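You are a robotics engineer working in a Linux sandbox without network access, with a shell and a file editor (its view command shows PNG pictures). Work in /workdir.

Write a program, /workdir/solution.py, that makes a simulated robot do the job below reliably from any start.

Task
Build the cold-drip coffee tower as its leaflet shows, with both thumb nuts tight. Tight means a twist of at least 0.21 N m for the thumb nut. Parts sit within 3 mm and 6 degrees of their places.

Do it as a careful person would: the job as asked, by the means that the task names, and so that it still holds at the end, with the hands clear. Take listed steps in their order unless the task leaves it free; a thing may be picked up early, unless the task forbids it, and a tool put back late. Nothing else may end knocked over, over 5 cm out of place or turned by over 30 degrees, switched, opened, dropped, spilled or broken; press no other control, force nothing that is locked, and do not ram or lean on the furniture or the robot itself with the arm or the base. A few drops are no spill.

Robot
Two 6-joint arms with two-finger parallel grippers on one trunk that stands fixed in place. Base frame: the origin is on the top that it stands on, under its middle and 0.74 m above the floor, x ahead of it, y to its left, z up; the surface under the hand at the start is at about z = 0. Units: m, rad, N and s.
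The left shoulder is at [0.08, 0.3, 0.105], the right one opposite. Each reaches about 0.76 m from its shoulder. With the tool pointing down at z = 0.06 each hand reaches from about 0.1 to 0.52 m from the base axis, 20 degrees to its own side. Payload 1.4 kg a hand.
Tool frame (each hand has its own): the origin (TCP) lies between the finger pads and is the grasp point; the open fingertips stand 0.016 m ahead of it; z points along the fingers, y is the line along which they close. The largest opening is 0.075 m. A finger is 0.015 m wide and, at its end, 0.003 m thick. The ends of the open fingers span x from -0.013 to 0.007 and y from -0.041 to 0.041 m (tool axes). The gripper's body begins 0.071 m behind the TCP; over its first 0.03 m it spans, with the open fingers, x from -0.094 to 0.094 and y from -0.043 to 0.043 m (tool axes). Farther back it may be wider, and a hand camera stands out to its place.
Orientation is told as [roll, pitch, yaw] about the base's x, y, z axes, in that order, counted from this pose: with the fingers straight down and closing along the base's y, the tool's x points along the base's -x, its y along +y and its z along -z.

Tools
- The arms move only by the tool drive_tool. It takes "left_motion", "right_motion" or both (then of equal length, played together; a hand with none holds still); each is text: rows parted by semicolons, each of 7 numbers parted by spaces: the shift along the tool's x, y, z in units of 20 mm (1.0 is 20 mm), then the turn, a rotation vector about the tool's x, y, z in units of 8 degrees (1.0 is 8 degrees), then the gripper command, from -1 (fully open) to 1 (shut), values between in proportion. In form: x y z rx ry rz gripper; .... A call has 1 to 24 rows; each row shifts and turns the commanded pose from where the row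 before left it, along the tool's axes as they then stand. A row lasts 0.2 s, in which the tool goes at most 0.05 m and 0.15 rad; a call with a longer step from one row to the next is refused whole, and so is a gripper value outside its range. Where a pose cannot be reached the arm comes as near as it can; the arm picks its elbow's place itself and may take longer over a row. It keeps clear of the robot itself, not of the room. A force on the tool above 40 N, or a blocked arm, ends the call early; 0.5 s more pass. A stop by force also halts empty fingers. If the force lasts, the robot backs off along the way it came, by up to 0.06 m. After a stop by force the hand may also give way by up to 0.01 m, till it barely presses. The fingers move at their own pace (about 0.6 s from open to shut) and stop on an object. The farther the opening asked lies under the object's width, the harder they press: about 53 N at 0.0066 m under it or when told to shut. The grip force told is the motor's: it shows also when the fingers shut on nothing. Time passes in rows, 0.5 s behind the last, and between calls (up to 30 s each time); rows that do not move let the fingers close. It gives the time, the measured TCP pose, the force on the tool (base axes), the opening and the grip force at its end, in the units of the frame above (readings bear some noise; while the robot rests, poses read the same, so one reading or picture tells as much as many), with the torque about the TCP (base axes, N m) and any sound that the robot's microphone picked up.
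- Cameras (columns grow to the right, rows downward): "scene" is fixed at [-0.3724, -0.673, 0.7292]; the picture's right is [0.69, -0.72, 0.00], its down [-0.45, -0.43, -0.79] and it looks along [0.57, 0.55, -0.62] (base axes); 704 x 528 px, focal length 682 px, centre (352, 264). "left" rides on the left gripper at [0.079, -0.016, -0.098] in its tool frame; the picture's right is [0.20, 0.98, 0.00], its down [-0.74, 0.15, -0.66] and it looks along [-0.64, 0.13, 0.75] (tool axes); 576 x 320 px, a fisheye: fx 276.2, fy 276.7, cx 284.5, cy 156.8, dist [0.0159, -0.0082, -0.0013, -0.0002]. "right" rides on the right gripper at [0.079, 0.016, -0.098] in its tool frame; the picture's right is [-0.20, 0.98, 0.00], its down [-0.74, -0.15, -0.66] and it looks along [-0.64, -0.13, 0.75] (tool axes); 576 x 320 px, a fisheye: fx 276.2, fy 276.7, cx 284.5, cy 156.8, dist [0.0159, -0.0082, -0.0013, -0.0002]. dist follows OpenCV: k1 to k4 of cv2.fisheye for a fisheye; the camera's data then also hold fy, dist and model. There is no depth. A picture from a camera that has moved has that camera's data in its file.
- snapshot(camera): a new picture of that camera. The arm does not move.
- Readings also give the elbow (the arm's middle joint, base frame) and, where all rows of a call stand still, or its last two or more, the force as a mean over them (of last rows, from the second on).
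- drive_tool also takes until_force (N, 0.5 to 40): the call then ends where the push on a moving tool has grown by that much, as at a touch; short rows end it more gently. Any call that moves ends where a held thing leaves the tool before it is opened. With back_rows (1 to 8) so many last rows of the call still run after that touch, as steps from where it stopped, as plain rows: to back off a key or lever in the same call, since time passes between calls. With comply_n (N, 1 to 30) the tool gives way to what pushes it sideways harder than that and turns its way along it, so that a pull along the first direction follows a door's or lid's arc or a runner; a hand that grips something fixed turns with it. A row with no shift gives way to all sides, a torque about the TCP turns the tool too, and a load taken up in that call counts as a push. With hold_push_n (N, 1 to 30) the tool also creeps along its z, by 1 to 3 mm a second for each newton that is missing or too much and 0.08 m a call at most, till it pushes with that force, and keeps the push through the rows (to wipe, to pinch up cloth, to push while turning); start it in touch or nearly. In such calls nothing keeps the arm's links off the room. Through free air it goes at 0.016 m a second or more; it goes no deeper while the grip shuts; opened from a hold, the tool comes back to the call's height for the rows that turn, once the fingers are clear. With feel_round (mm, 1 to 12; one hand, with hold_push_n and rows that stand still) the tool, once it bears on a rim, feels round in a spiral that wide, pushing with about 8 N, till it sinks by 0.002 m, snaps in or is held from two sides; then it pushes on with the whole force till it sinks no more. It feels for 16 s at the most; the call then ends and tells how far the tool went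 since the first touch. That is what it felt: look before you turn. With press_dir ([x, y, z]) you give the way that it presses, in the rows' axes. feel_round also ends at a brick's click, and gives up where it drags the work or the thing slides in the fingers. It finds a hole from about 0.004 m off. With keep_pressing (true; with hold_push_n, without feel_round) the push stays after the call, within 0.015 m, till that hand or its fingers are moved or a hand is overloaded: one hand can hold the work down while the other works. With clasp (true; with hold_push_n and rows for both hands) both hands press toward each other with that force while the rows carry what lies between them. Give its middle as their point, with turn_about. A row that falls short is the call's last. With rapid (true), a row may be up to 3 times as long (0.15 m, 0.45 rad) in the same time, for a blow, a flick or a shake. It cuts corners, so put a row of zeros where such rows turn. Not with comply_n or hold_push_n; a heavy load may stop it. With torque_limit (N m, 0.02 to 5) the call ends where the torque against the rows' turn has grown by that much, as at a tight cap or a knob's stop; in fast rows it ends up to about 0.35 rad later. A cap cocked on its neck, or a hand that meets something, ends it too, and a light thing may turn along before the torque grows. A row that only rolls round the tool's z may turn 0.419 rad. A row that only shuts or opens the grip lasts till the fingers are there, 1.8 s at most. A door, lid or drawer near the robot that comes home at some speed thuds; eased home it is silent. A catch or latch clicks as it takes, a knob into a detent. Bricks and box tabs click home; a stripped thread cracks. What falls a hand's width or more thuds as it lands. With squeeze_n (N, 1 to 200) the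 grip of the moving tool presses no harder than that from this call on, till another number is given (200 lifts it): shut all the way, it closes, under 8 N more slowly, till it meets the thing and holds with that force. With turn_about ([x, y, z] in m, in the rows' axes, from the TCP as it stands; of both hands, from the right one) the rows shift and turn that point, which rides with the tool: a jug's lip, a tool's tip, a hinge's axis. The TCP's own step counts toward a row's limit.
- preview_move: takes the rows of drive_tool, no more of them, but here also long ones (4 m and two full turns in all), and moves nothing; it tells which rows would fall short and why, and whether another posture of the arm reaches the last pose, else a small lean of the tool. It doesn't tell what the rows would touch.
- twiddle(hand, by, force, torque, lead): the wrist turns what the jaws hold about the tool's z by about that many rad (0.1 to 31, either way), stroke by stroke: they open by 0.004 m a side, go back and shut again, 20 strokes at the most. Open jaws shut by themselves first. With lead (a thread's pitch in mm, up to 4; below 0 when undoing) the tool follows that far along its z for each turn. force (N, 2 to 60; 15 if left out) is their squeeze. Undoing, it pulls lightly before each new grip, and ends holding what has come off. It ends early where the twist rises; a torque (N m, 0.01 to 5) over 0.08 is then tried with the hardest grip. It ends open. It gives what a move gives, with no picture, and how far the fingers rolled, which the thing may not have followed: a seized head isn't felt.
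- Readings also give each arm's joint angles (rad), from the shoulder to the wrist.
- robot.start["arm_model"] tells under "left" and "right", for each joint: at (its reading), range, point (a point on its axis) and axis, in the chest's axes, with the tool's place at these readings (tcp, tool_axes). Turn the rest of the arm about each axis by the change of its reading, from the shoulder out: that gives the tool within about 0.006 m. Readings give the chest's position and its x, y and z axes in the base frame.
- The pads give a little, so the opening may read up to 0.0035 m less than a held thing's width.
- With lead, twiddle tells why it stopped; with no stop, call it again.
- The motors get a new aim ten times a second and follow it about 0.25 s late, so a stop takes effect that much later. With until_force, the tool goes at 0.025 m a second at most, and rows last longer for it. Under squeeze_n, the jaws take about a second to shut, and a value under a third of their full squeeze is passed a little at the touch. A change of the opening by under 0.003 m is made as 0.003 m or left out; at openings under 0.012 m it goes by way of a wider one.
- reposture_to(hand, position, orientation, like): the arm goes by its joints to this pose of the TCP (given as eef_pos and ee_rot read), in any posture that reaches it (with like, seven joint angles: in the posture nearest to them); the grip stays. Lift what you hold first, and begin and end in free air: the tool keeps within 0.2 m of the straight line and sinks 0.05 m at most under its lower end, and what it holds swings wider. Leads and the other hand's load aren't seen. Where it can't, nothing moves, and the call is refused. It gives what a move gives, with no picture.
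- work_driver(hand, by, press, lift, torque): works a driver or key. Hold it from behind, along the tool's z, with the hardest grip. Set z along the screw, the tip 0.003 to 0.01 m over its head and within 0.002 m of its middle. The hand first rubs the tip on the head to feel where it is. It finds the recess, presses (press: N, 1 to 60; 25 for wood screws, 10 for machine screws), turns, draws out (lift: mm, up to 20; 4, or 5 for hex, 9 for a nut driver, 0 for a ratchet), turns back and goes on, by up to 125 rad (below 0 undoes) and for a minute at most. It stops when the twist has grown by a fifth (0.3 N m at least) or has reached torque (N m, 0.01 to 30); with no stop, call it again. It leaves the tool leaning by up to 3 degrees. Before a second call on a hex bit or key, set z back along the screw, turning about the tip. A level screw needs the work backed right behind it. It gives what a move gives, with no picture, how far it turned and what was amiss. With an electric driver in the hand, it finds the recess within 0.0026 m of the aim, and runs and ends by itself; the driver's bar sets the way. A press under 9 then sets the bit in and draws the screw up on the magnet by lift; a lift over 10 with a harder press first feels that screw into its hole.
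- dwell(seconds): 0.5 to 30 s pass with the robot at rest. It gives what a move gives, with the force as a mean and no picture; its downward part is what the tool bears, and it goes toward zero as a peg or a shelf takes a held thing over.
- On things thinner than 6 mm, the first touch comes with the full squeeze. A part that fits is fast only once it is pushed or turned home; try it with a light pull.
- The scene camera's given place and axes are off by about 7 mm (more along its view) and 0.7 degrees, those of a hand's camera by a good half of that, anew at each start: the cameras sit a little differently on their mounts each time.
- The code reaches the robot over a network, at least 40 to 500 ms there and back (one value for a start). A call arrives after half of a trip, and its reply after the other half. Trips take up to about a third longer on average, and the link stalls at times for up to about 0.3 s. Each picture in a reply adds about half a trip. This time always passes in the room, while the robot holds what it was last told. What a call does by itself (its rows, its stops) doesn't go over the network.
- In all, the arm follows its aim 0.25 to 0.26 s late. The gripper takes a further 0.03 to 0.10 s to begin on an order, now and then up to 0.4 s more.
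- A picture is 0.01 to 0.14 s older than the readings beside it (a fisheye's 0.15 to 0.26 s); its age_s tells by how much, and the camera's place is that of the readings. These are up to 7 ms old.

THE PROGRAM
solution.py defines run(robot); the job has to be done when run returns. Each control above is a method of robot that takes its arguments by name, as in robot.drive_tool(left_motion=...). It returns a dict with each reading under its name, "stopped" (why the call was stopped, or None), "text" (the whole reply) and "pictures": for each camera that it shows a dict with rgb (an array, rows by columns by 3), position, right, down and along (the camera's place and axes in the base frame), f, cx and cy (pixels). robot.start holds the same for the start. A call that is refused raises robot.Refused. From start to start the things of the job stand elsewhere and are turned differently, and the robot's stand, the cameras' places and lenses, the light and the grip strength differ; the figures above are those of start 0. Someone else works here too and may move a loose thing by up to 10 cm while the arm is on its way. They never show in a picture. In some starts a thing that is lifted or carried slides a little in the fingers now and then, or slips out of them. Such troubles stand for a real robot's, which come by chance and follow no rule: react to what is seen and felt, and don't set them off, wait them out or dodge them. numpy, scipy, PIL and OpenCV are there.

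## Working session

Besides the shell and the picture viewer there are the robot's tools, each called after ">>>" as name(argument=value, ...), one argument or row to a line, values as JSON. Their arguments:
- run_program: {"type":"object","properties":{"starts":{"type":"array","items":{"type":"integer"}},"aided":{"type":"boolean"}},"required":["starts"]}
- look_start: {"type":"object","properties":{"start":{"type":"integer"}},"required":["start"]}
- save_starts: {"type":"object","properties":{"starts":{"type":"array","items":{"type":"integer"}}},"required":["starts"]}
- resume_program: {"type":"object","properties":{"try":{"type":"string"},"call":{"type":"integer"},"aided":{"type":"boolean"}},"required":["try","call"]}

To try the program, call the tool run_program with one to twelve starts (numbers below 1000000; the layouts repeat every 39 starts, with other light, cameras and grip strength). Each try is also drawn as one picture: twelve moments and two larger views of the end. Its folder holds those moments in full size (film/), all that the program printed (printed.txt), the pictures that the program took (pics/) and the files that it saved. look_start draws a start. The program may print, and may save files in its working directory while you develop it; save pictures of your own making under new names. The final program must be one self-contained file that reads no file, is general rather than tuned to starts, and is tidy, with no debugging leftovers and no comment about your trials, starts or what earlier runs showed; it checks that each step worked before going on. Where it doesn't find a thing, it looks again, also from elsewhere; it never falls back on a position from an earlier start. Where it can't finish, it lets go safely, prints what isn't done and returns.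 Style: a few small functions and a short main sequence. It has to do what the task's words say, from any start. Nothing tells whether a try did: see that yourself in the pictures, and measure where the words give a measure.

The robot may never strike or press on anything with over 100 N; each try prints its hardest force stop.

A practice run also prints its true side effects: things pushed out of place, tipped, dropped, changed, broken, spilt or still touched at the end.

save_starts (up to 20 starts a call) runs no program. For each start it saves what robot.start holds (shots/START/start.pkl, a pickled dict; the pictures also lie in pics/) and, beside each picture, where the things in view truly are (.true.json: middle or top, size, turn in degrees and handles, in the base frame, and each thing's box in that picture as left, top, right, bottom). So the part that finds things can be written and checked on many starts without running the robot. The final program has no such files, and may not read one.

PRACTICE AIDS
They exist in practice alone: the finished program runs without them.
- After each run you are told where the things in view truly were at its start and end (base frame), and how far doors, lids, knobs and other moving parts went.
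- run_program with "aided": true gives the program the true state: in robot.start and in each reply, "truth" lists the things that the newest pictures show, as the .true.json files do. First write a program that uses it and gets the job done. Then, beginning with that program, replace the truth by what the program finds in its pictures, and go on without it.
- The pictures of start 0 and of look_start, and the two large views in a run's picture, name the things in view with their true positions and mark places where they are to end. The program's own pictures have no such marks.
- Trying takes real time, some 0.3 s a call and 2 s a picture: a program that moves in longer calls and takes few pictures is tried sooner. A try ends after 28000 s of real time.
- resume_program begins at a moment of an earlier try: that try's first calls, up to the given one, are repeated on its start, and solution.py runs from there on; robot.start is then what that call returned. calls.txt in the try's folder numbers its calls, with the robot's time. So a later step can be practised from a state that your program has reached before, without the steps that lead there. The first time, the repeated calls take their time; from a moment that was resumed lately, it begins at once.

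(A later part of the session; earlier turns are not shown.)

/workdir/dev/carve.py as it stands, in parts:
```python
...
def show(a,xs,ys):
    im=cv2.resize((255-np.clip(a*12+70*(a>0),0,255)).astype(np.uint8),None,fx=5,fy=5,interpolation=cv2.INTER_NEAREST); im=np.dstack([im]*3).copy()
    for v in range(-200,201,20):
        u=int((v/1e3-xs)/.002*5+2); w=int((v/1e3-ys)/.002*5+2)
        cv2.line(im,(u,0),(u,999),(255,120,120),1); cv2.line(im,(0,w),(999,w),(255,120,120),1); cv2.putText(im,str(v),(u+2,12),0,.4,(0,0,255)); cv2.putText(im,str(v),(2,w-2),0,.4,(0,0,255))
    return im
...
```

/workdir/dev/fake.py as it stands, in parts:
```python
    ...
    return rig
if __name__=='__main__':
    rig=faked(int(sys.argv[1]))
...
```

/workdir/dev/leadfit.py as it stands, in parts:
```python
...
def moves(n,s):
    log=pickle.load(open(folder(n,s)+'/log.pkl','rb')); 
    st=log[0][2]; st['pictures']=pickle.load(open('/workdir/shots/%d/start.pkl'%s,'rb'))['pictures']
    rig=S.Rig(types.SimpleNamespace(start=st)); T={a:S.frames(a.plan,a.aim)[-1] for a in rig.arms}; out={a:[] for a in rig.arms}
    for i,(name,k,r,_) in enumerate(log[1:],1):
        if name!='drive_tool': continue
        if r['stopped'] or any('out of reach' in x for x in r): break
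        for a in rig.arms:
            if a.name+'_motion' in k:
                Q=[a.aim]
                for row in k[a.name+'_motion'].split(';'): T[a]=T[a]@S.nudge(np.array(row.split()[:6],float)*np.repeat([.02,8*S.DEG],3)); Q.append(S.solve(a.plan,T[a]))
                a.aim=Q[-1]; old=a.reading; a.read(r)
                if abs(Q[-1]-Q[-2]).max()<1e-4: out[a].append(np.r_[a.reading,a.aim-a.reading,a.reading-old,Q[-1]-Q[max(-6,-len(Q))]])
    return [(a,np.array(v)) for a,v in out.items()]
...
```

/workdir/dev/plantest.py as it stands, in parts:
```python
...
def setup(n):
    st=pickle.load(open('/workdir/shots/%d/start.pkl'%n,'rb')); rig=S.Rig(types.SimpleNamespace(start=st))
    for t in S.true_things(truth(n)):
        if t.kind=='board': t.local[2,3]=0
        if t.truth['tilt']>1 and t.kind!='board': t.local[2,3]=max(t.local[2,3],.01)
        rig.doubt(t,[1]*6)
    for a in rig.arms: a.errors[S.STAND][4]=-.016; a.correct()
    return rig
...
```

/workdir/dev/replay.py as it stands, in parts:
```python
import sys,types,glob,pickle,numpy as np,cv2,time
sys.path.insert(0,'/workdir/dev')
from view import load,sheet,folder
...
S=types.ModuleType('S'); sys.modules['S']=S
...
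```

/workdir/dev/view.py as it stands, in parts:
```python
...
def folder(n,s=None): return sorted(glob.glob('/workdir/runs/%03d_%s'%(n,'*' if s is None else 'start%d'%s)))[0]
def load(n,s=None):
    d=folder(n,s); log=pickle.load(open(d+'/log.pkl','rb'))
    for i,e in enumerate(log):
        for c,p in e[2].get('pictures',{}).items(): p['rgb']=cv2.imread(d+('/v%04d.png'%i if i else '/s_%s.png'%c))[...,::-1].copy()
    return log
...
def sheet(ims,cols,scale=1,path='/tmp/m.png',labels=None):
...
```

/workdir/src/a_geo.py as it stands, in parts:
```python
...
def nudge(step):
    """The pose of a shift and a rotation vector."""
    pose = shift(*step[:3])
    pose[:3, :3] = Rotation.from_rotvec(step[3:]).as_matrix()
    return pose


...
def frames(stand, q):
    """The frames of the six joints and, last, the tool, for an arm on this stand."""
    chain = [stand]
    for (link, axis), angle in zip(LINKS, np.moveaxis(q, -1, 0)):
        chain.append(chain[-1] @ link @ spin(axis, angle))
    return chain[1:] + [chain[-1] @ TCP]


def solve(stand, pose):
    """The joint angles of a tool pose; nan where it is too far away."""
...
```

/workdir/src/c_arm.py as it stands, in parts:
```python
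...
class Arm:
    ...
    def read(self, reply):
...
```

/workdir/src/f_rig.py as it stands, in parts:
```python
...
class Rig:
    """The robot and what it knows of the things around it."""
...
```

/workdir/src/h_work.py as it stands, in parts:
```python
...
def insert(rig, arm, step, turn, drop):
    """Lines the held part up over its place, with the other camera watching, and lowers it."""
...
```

View /workdir/runs/012_start35/film.png

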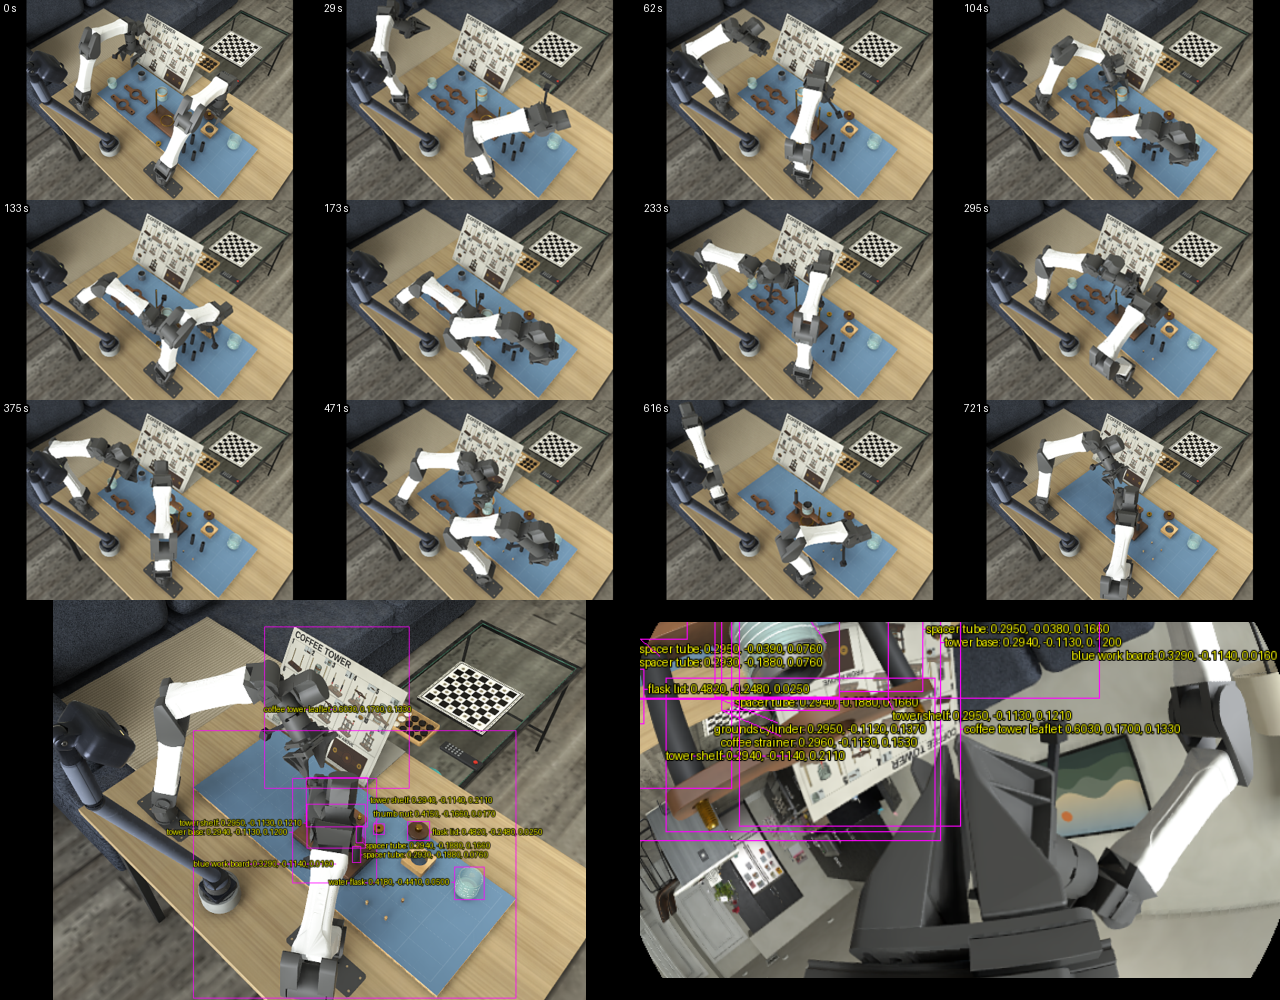

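```bash
cd /workdir; cat runs/012_start35/printed.txt | tail -3; grep -n "#" runs/012_start35/out.txt | cut -c1-200; awk '/CHECKPOINT 3/,/CHECKPOINT 6/' runs/012_start35/out.txt | grep -v "creep 0" | sed 's/ r=[0-9]*//; s/| base.*//' | cut -c1-150; grep -B8 "Traceback" runs/012_start0/out.txt | cut -c1-200;  grep grip runs/012_start0/out.txt
```

```text
159:[317 t=530 r=1729]    # drive_tool ['heard: crash']
[189 t=317] CHECKPOINT 3
[189 t=317] TAKE shelf right cost 4.2 at [-13.4266 -26.1989  19.6179] t 35
[193 t=334]   look r shelf 164/0.83 err[-0.3  1.3 -0.2] tilt 0.1/0 yaw -90.3/-90.0
[194 t=336]   slide miss [-0.3 -1.3 -3.8] F [0.8, -1.0, 2.6]
[197 t=340]   creep 3 miss [[0.3, -0.7, -1.6]]
[198 t=340]   look r shelf 164/0.82 err[-0.3  1.3 -0.2] tilt 0.1/0 yaw -90.4/-90.0
[199 t=342]   slide miss [-2.2 -0.8 -1. ] F [-1.0, 0.2, 2.7]
[202 t=346]   creep 3 miss [[0.9, 0.1, -0.3]]
[203 t=346]   look r shelf 159/0.78 err[-0.1  1.3 -0.2] tilt 0.1/0 yaw -90.4/-90.0
[204 t=348]   grip 0.0 -> 12.9 50.2
[205 t=350]   slide miss [-1.5 -2.7 -4.5] F [-0.4, -0.3, -3.1]
[206 t=350]   look r shelf 269/0.79 err[ 0.4  1.7 -0.1] tilt 1.5/2 yaw -88.8/-88.0
[206 t=350]   held off plan [0.6, 0.0, -0.0, -1.7, -1.4, -0.2]
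[206 t=350]  INSERT Step(kind='shelf', x=0, seat=105, rim=219, drop=30, within=None) drop 0.0
[211 t=363]   look rl shelf 397/0.73 err[0.3 0.1 0. ] tilt 0.5/1 yaw -90.0/-90.0 | at [  0.6  -0.5 236.3] lean [-0.2  0.5] yaw 0.5 
[212 t=367]   slide miss [0.5 1.  0.8] F [3.2, 0.9, 4.0]
[215 t=370]   creep 3 miss [[-0.1, 0.1, -0.1], [0.3, 0.1, 0.1]]
[217 t=370]   look rl shelf 386/0.76 err[0.7 0.5 0.5] tilt 0.1/0 yaw -90.2/-90.0 | at [  0.   -0.1 221.8] lean [0. 0.] yaw 0.3 
[219 t=370]   look rl shelf 383/0.76 err[0.7 0.5 0.5] tilt 0.1/0 yaw -90.1/-90.0 | at [  0.   -0.1 221.8] lean [0.1 0.1] yaw 0.4 
[220 t=375]   slide miss [1.  0.4 0.1] F [2.6, 0.7, 4.9]
[222 t=375]   look rl shelf 385/0.73 err[0.8 0.  0.5] tilt 0.9/1 yaw -90.1/-90.0 | at [ -0.5   1.1 206.8] lean [ 0.5 -0.7] yaw 0.3 
[223 t=378]   slide miss [ 1.7 -0.   1.5] F [1.7, 1.6, 2.6]
[225 t=378]   look rl shelf 250/0.77 err[0.8 0.4 0.7] tilt 0.4/1 yaw -90.2/-90.0 | at [  0.3   0.7 105.9] lean [-0.1 -0.3] yaw 0.1 
[226 t=381]   grip 29.0 -> 29.5 0.1
[227 t=383]   slide miss [ 0.5 -0.6 -1.1] F [-1.5, 0.8, -3.8]
[229 t=383]   look lr shelf 249/0.81 err[ 0.7  0.6 -0.1] tilt 0.2/0 yaw -90.1/-90.0 | at [  0.2   0.4 105.1] lean [-0.3  0.1] yaw 0.0 
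[229 t=383] CHECKPOINT 4
[229 t=383] TAKE grounds left cost 1.2 at [ 0.8529  0.1504 43.5   ] t 30
[233 t=398]   look l grounds 117/0.62 err[-0.9  0.7  0.2] tilt 0.1/0
[234 t=400]   slide miss [-0.1  2.1  1.5] F [-0.1, 1.1, 1.6]
[235 t=401]   creep 1 miss [[0.1, 0.8, -0.4]]
[236 t=401]   look l grounds 125/0.66 err[-0.8  0.5  0.2] tilt 0.1/0
[237 t=404]   slide miss [1.2 1.7 1.5] F [0.6, 1.8, 1.5]
[239 t=407]   creep 2 miss [[-0.5, -0.3, -0.9]]
[240 t=407]   look l grounds 151/0.74 err[-0.7  0.3  0.2] tilt 0.1/0
[241 t=409]   grip 0.0 -> 50.2 49.6
[242 t=411]   slide miss [-2.4 -2.  -1.2] F [-1.1, 0.8, -3.3]
[243 t=411]   look l grounds 129/0.65 err[-0.1  0.3 -0. ] tilt 0.1/0
[243 t=411]   held off plan [-0.5, 0.1, -0.7, 0.1, -0.6, -0.1]
[243 t=411]  INSERT Step(kind='grounds', x=0, seat=99, rim=115, drop=0, within=None) drop 0.0
[248 t=429]   look lr grounds 173/0.68 err[-0.8 -0.5  0.8] tilt 1.2/1 | at [  0.4  -2.3 131.2] lean [1.  0.5]  
[249 t=432]   slide miss [-1.6 -0.5 -4.2] F [5.0, -8.0, 4.3]
[256 t=441]   creep 7 miss [[0.8, 0.9, -0.8]]
[258 t=441]   look lr grounds 177/0.67 err[-0.1 -0.4  0.8] tilt 0.5/0 | at [ -1.1   0.3 117.2] lean [-0.2  0.4]  
[265 t=451]   creep 7 miss [[0.6, -0.8, 0.3]]
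[267 t=451]   look lr grounds 182/0.67 err[-0.6  0.2  0.9] tilt 1.1/1 | at [  0.5   0.7 118.3] lean [-0.9  0.7]  
[268 t=454]   slide miss [-0.7 -0.6 -0.2] F [5.2, -7.0, 3.6]
[270 t=454]   look lr grounds 190/0.66 err[-0.5  0.3  0.3] tilt 0.2/0 | at [  0.9  -0.6 102.7] lean [ 0.2 -0.2]  
[271 t=458]   slide miss [ 0.4 -0.1  1. ] F [3.4, -7.8, 3.4]
[273 t=458]   look lr grounds 206/0.62 err[-0.8  0.4  0.8] tilt 0.2/0 | at [ -0.2   0.  100.2] lean [ 0.2 -0.1]  
[274 t=461]   grip 72.0 -> 72.0 0.1
[275 t=463]   slide miss [-0.4 -0.6  1.6] F [-5.7, 5.9, -5.7]
[277 t=463]   look lr grounds 198/0.44 err[-1.5  2.4  0.2] tilt 1.6/0 | at [-1.6 -0.1 99.6] lean [-1.  -1.4]  
[277 t=463] CHECKPOINT 5
[277 t=463] TAKE strainer left cost 1.4 at [ 2.6328 -4.5601 41.7195] t 40
[281 t=478]   look l strainer 99/0.54 err[-0.1  0.6 -0.2] tilt 0.0/0
[282 t=480]   slide miss [ 0.9 -0.8  2.7] F [-0.7, 2.0, 2.7]
[283 t=480]   look l strainer 115/0.60 err[-0.1  0.4 -0.1] tilt 0.0/0
[284 t=483]   slide miss [ 2.5 -0.9  1.6] F [-0.1, 1.4, 2.1]
[289 t=489]   creep 5 miss [[-0.5, -0.2, -0.4]]
[290 t=489]   look l strainer 139/0.62 err[ 0.   0.4 -0.1] tilt 0.0/0
[291 t=492]   grip 0.0 -> 42.8 50.2
[292 t=494]   slide miss [-0.5 -0.7 -1.9] F [-0.6, 1.5, -4.1]
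[293 t=494]   look l strainer 133/0.64 err[-0.6  0.8  0.5] tilt 0.2/0
[293 t=494]   held off plan [-1.5, 0.1, -1.1, 0.2, -0.5, -0.1]
[293 t=494]  INSERT Step(kind='strainer', x=0, seat=117, rim=153, drop=12, within='grounds') drop 0.0
[297 t=506]   look lr strainer 193/0.60 err[-1.1  0.8  0.8] tilt 0.7/1 | at [  2.1  -0.4 169.5] lean [0.1 0.6]  
[298 t=509]   slide miss [-0.6  0.  -2.5] F [2.6, -7.6, 4.8]
[299 t=510]   creep 1 miss [[0.5, 0.0, -0.8]]
[301 t=510]   look lr strainer 192/0.58 err[-0.3  0.8  0.2] tilt 0.5/0 | at [ -1.    0.7 155. ] lean [0.4 0.2]  
[308 t=520]   creep 7 miss [[-0.6, -0.3, -0.1]]
[310 t=520]   look lr strainer 189/0.61 err[-0.5  0.5  0.3] tilt 0.6/1 | at [ -0.5  -0.2 156. ] lean [ 0.2 -0.6]  
[311 t=524]   slide miss [-1.6 -0.2  1.6] F [1.8, -8.5, 4.5]
[313 t=524]   look lr strainer 112/0.48 err[-0.9  1.1  1. ] tilt 0.5/0 | at [  0.1  -1.7 142.7] lean [-0.4  0.3]  
[314 t=528]   slide miss [ 0.3  0.8 13.1] F [1.3, -6.3, 5.5]
[316 t=528]   look lr strainer 89/0.44 err[-0.6  0.5  0.5] tilt 2.0/2 | at [ -0.8   1.7 129.9] lean [-1.5 -1.4]  
[317 t=530]    # drive_tool ['heard: crash']
[317 t=530]   grip 63.4 -> 63.8 0.1
[318 t=532]   slide miss [-0.2 -1.4 -0.8] F [-1.5, 8.3, -6.2]
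[320 t=532]   look lr strainer 82/0.65 err[-1.4  0.4 -0.2] tilt 0.4/0 | at [ -0.4   0.8 119.2] lean [ 0.4 -0.3]  
[320 t=532] CHECKPOINT 6
[57 t=106 r=228]   slide miss [-0.4 -0.2 -2. ] F [1.3, 0.9, -3.8]
[58 t=106 r=230]   look l carafe 215/0.18 err[ 0.8  1.2 32.3] tilt 0.7/0
[58 t=106 r=230]   held off plan [-0.9, 0.1, -1.7, -0.1, 0.5, 0.1]
[58 t=106 r=230]  INSERT Step(kind='carafe', x=0, seat=25, rim=28, drop=0, within=None) drop 0.0
[64 t=126 r=309]   look lr carafe 337/0.14 err[ 0.5  0.1 33.2] tilt 0.5/1 | at [-0.4 -4.3 61.6] lean [-0.5  0.1]  | base 459/0.60 err[ 0.6 -0.2  0. ] tilt 0.0/0 yaw -98.4/-98.0
[65 t=129 r=323]   slide miss [-0.5 -1.8 25.8] F [1.9, 0.1, 14.3]
[68 t=133 r=343]    # drive_tool ['stops so far: 1', 'stopped in row 2 (left hand): the arm was blocked; the commanded pose is now the measured one']
[69 t=134 r=348]    # reposture_to ['stops so far: 1']
[69 t=134 r=348] Traceback (most recent call last):
[56 t=103 r=220]   grip 0.0 -> 57.3 52.3
```

```bash
cd /workdir; cat > dev/leads.py <<'E'
import sys; sys.path.insert(0,'/workdir/dev')
from replay import *
def history(n,s):
    log=pickle.load(open(folder(n,s)+'/log.pkl','rb')); st=log[0][2]; st['pictures']=pickle.load(open('/workdir/shots/%d/start.pkl'%(s%39),'rb'))['pictures']
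    rig=S.Rig(types.SimpleNamespace(start=st)); T={a:S.frames(a.plan,a.aim)[-1] for a in rig.arms}; out=[]
    for i,(name,k,r,_) in enumerate(log[1:],1):
        if name!='drive_tool': continue
        for a in rig.arms:
            if a.name+'_motion' in k:
                rows=k[a.name+'_motion'].split(';'); aim0,q0=a.aim,a.reading
                for row in rows: T[a]=T[a]@S.nudge(np.array(row.split()[:6],float)*np.repeat([.02,8*S.DEG],3))
                a.aim=S.solve(a.plan,T[a]); a.read(r); out.append((i,a.name,len(rows),a.aim-aim0,a.reading-q0,a.aim-a.reading,a.reading,r))
    return out
if __name__=='__main__':
    n,s,lo,hi=map(int,sys.argv[1:5]); f=lambda v:' '.join('%6.1f'%x for x in v*1e3)
    for i,h,k,da,dq,lead,q,r in history(n,s):
        if lo<=i<=hi: print(i,h[0],'%2d'%k,'aim',f(da),'| moved',f(dq),'| lead',f(lead))
E
python3 dev/leads.py 12 35 66 82;  python3 dev/leads.py 12 35 110 117; python3 dev/leads.py 12 0 62 68
```

```text
66 l  5 aim   -1.2   10.7   37.7  -49.7    9.2   25.9 | moved    1.2    5.6   48.6  -51.6    0.2    7.2 | lead    4.6   18.8    6.0  -14.4  -31.4   10.8
67 l  2 aim    0.0  -50.4   -0.0  -11.7  -13.3    1.6 | moved    1.1   -2.1    0.1  -14.4   -6.9    1.1 | lead    3.5  -29.5    6.0  -11.7  -37.9   11.2
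68 l  2 aim   -1.1   -4.8    1.9    0.1   -6.0   -0.0 | moved    0.4   -1.2    1.3   -1.7    0.1    1.4 | lead    2.0  -33.1    6.6   -9.9  -44.0    9.8
69 l  2 aim   -4.3   -6.2    2.3    0.1   -7.0   -0.0 | moved   -0.7    1.0   -4.0    4.7   -9.2   -2.7 | lead   -1.6  -40.3   12.8  -14.5  -41.8   12.4
70 l  2 aim   -4.4   -3.8    3.4    0.1    0.1   -0.0 | moved   -3.2   -3.2    4.7   -3.2   -2.0    0.3 | lead   -2.8  -40.9   11.5  -11.2  -39.7   12.1
71 l  2 aim   -2.4   -0.4    0.5    0.1    0.1   -0.0 | moved   -1.2   -0.3    0.1    0.4   -0.0   -0.2 | lead   -4.0  -41.0   12.0  -11.4  -39.6   12.3
72 l  2 aim   -1.7   -0.0    1.7    0.1    0.1   -0.0 | moved   -0.2   -0.4   -1.0    1.5   -0.0   -0.3 | lead   -5.5  -40.7   14.7  -12.9  -39.5   12.5
73 l  2 aim   -3.4   -0.0    2.9   -1.5    0.1   -0.0 | moved   -0.6   -2.2    4.1   -3.1    0.1    1.8 | lead   -8.3  -38.5   13.5  -11.2  -39.5   10.6
76 l  2 aim   -1.4   -1.8   -0.0   -0.8    0.1   -0.0 | moved   -1.0   -0.6    1.0    0.4   -0.1   -1.3 | lead   -8.6  -39.7   12.4  -12.4  -39.4   11.9
77 l  2 aim   -0.4   -1.7   -0.0   -3.7    0.1    2.7 | moved   -1.7   -7.5   14.7  -10.0   -1.8    4.4 | lead   -7.3  -33.9   -2.3   -6.2  -37.5   10.2
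78 l  2 aim    0.0   -1.7   -0.0   -7.6   -2.0    2.5 | moved   -0.7    0.3    0.7   -1.3   -2.0    0.5 | lead   -6.5  -35.9   -3.0  -12.5  -37.6   12.2
79 l  2 aim   -0.0   -3.1   -0.0   -8.5   -2.5    2.6 | moved    0.2   -0.8    0.1   -0.3    1.0   -0.8 | lead   -6.8  -38.2   -3.1  -20.7  -41.1   15.5
80 l  2 aim    0.0   -1.1   -0.0   -8.3   -4.3    3.7 | moved   -0.2    0.7   -3.0  -11.6   -1.6    7.2 | lead   -6.6  -40.0   -0.1  -17.4  -43.7   12.0
81 l  2 aim   -0.0    0.0    0.6   35.6   -1.8  -30.3 | moved   -0.9   -8.0    2.6    0.2   -5.4   -4.0 | lead   -5.6  -32.0   -2.2   18.0  -40.2  -14.3
82 l  2 aim   -0.0   61.1    0.4    6.7    0.1   -5.0 | moved   -1.8    6.1   -0.9   11.8   -2.1   -3.7 | lead   -3.8   23.0   -0.9   12.8  -38.0  -15.5
110 l  6 aim  -37.9  -94.4  147.8 -125.3  -30.9   21.7 | moved  -26.3  -58.3  150.1 -117.2  -38.6   17.4 | lead   -2.8  -22.9   15.6  -19.9  -11.1   16.6
111 l  2 aim   -0.2   43.7    4.0   -4.1   38.5    0.1 | moved   -4.6    8.1    8.6   -4.2    5.0    0.3 | lead    1.6   12.6   11.0  -19.8   22.4   16.3
112 l  2 aim    0.0    1.1    0.0   -6.0  -59.1    2.2 | moved    0.1    0.4   -0.4    0.5  -19.9   -0.3 | lead    1.4   13.3   11.4  -26.3  -16.8   18.8
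113 l  2 aim   -0.0    0.9    0.0   -7.1   48.5    0.0 | moved    1.1    1.0   -1.8   -5.5   15.8   -0.0 | lead    0.3   13.2   13.2  -27.9   15.9   18.9
114 l  2 aim   -0.0   -0.2    1.2    0.0    3.6    2.5 | moved   -1.0   -0.9    3.0   -7.4    2.6    3.6 | lead    1.3   13.9   11.5  -20.5   16.9   17.8
115 l  2 aim    0.0  -40.7    4.4    0.0   -0.0    4.7 | moved    3.3  -10.5    9.2   -3.8    6.7   11.9 | lead   -1.9  -16.3    6.7  -16.6   10.1   10.6
116 l  2 aim   -0.0   -0.2    1.3   -1.0    4.4  -33.2 | moved    0.8   -0.1    0.6   -0.4    5.4   -5.0 | lead   -2.7  -16.4    7.4  -17.1    9.2  -17.6
117 l  2 aim    0.0   -0.2    0.3    0.0    1.9   -5.0 | moved   -2.4    1.2   -2.5    2.6   -0.7  -12.6 | lead   -0.4  -17.7   10.2  -19.7   11.7  -10.1
62 r  8 aim  -33.4   90.5  375.4 -523.9  438.6 -290.2 | moved  -29.4   79.1  380.3 -547.5  449.9 -296.2 | lead   -7.2   15.4   11.5  -12.8   20.5  -19.1
65 l  6 aim    4.5  -20.2  150.6  -99.9  -22.2   -0.1 | moved    6.5  -31.7   79.1  -83.9   14.2    1.9 | lead    3.8   64.6   52.1  -45.1  -31.5   18.2
66 l  2 aim   -0.0   46.7   13.9  -10.0   -8.3    6.7 | moved    0.5   -0.8    7.4   -6.1    0.6    1.5 | lead    3.3  112.2   58.7  -48.9  -40.4   23.4
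67 l  2 aim   -0.0   45.7   13.0   -9.1   -8.5    6.6 | moved   -0.9    7.3    0.4    1.0   -2.0    2.6 | lead    4.2  150.6   71.3  -59.0  -46.9   27.4
68 l  2 aim   -0.0   39.4   12.4  -10.3   -9.6    2.4 | moved   -0.4   -9.8   -3.6    3.4    5.5   -0.6 | lead    4.6  199.8   87.2  -72.6  -62.1   30.4
```

```bash
cd /workdir; cat > dev/show.py <<'E'
import sys,os; sys.path.insert(0,'/workdir/dev')
from view import *
# show.py cols scale run:start:call ...
ims=[];lab=[]
for a in sys.argv[3:]:
    n,s,cs=a.split(':')
    for c in cs.split(','):
        m=cv2.imread(folder(int(n),int(s))+'/v%04d.png'%int(c))[::-1,::-1,::-1]; ims.append((255*(m/255.)**.8).astype('u1')); lab.append('%s:%s'%(s,c))
sheet(ims,int(sys.argv[1]),float(sys.argv[2]),labels=lab)
E
python3 dev/show.py 3 .9 12:35:315,316,319,320,276,277 12:0:55,58,64; python3 - <<'E'
import pickle
log=pickle.load(open('/workdir/runs/012_start35/log.pkl','rb'))
for i in (313,316,319,320,325,360,400):
    while 'truth' not in log[i][2]: i+=1
    print(i,[(t['name'][:9],t['centre'],t['tilt'],{k:v for k,v in t.items() if k not in('name','centre','tilt','size','yaw','foot_top_z','box')}) for t in log[i][2]['truth'] if t['name'][:8] in('coffee c','tower ba','grounds ','coffee s')])
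E
```

```text
313 [('tower bas', [0.294, -0.113, 0.12], 0, {}), ('coffee ca', [0.387, -0.02, 0.05], 115, {}), ('grounds c', [0.294, -0.113, 0.137], 0, {}), ('coffee st', [0.293, -0.114, 0.175], 0, {})]
316 [('tower bas', [0.294, -0.113, 0.12], 0, {}), ('coffee ca', [0.482, 0.418, 0.029], 90, {}), ('grounds c', [0.296, -0.113, 0.137], 3, {}), ('coffee st', [0.296, -0.112, 0.163], 2, {})]
319 [('tower bas', [0.294, -0.113, 0.12], 0, {}), ('coffee ca', [6.88, -3.337, -60.735], 82, {}), ('grounds c', [0.295, -0.112, 0.137], 0, {}), ('coffee st', [0.296, -0.113, 0.153], 0, {})]
320 [('tower bas', [0.294, -0.113, 0.12], 0, {}), ('coffee ca', [6.88, -3.337, -60.735], 82, {}), ('grounds c', [0.295, -0.112, 0.137], 0, {}), ('coffee st', [0.296, -0.113, 0.153], 0, {})]
325 [('tower bas', [0.294, -0.113, 0.12], 0, {}), ('coffee ca', [6.88, -3.337, -60.735], 82, {}), ('grounds c', [0.295, -0.112, 0.137], 0, {}), ('coffee st', [0.296, -0.113, 0.153], 0, {})]
360 [('tower bas', [0.294, -0.113, 0.12], 0, {}), ('coffee ca', [6.88, -3.337, -60.735], 82, {}), ('grounds c', [0.295, -0.112, 0.137], 0, {}), ('coffee st', [0.296, -0.113, 0.153], 0, {})]
400 [('tower bas', [0.294, -0.113, 0.12], 0, {}), ('coffee ca', [6.88, -3.337, -60.735], 82, {}), ('grounds c', [0.295, -0.112, 0.137], 0, {}), ('coffee st', [0.296, -0.113, 0.153], 0, {})]
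```

View /tmp/m.png

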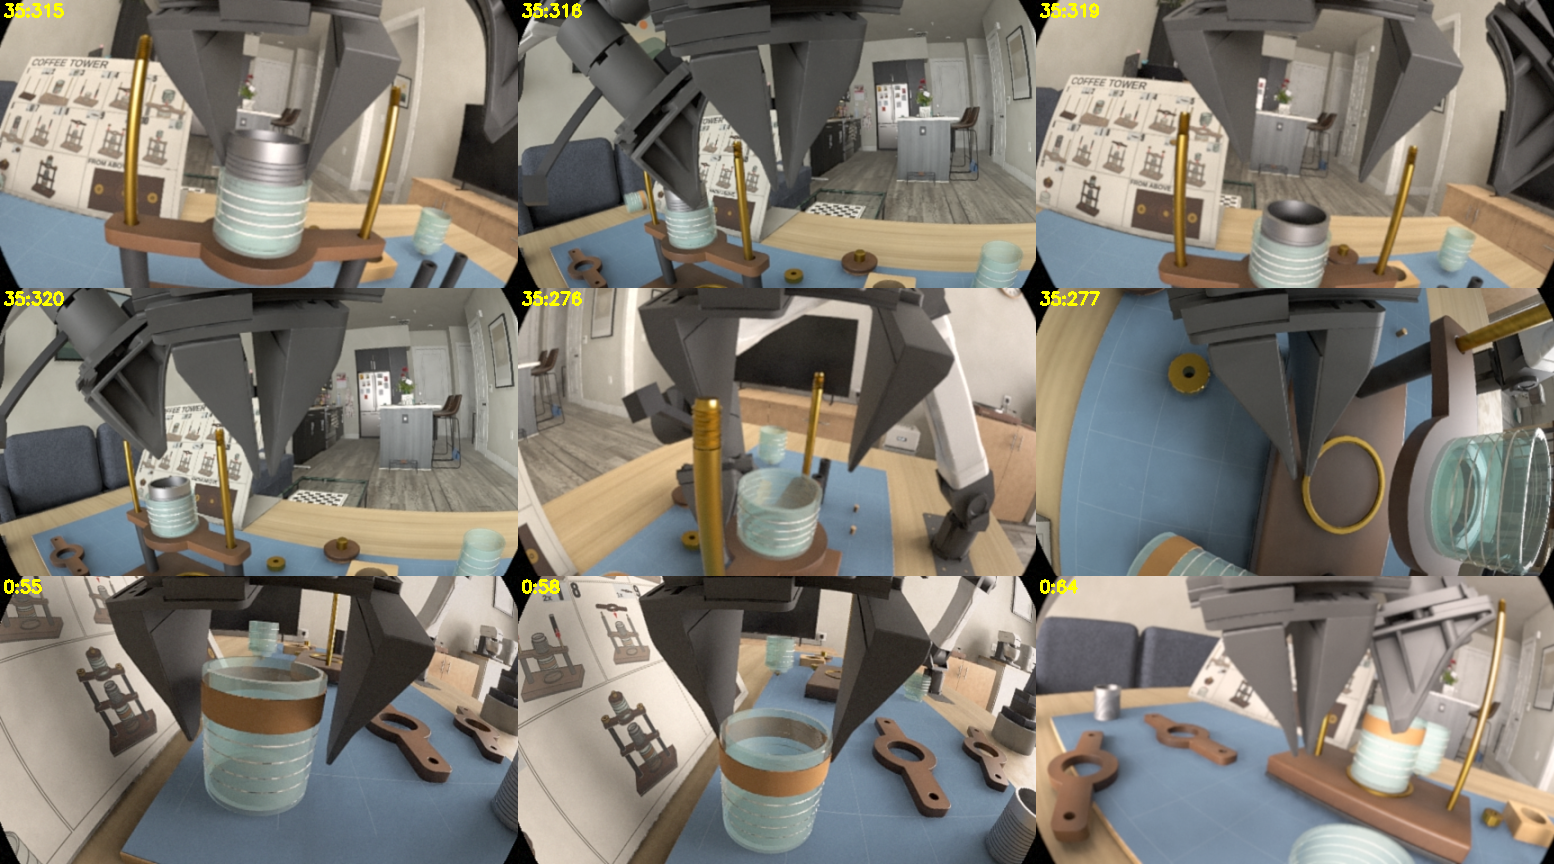

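```bash
cd /workdir; ls -la; wc -l src/*.py dev/*.py; ls runs
```

```text
total 108
drwxr-xr-x  8 agent agent  4096 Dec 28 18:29 .
drwxr-xr-x 22 root  root   4096 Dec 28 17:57 ..
drwxr-xr-x  2 agent agent  4096 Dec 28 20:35 dev
-rwxr-xr-x  1 agent agent   182 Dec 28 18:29 mk.sh
drwxr-xr-x  2 agent agent  4096 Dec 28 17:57 pics
drwxr-xr-x 19 agent agent  4096 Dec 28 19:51 runs
drwxr-xr-x 40 agent agent  4096 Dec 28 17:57 shots
-rw-r--r--  1 agent agent 66025 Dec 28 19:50 solution.py
drwxr-xr-x  2 agent agent  4096 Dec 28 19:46 src
drwxr-xr-x  3 agent agent  4096 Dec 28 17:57 start0
   233 src/a_geo.py
    49 src/b_shapes.py
   211 src/c_arm.py
   172 src/d_see.py
   117 src/e_fit.py
   159 src/f_rig.py
   141 src/g_plan.py
   111 src/h_work.py
    67 dev/ba.py
    57 dev/cal0.py
    30 dev/carve.py
    54 dev/dims.py
    16 dev/e1.py
    23 dev/e2.py
    20 dev/e3.py
     2 dev/e4.py
    28 dev/errmodel.py
    37 dev/fake.py
    31 dev/kin.py
    24 dev/layouts.py
    30 dev/leadfit.py
    17 dev/leads.py
    86 dev/log.py
    60 dev/mot0.py
    21 dev/plantest.py
    77 dev/replay.py
     9 dev/show.py
    47 dev/survey_opt.py
    22 dev/view.py
    36 dev/x1.py
    25 dev/x2.py
     5 dev/x3.py
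  2017 total
003_start0
004_start0
005_start0
006_start0
007_start35
008_start17
008_start2
008_start22
008_start9
009_start0
009_start35
010_start35
011_start0
011_start12
011_start35
012_start0
012_start35
```

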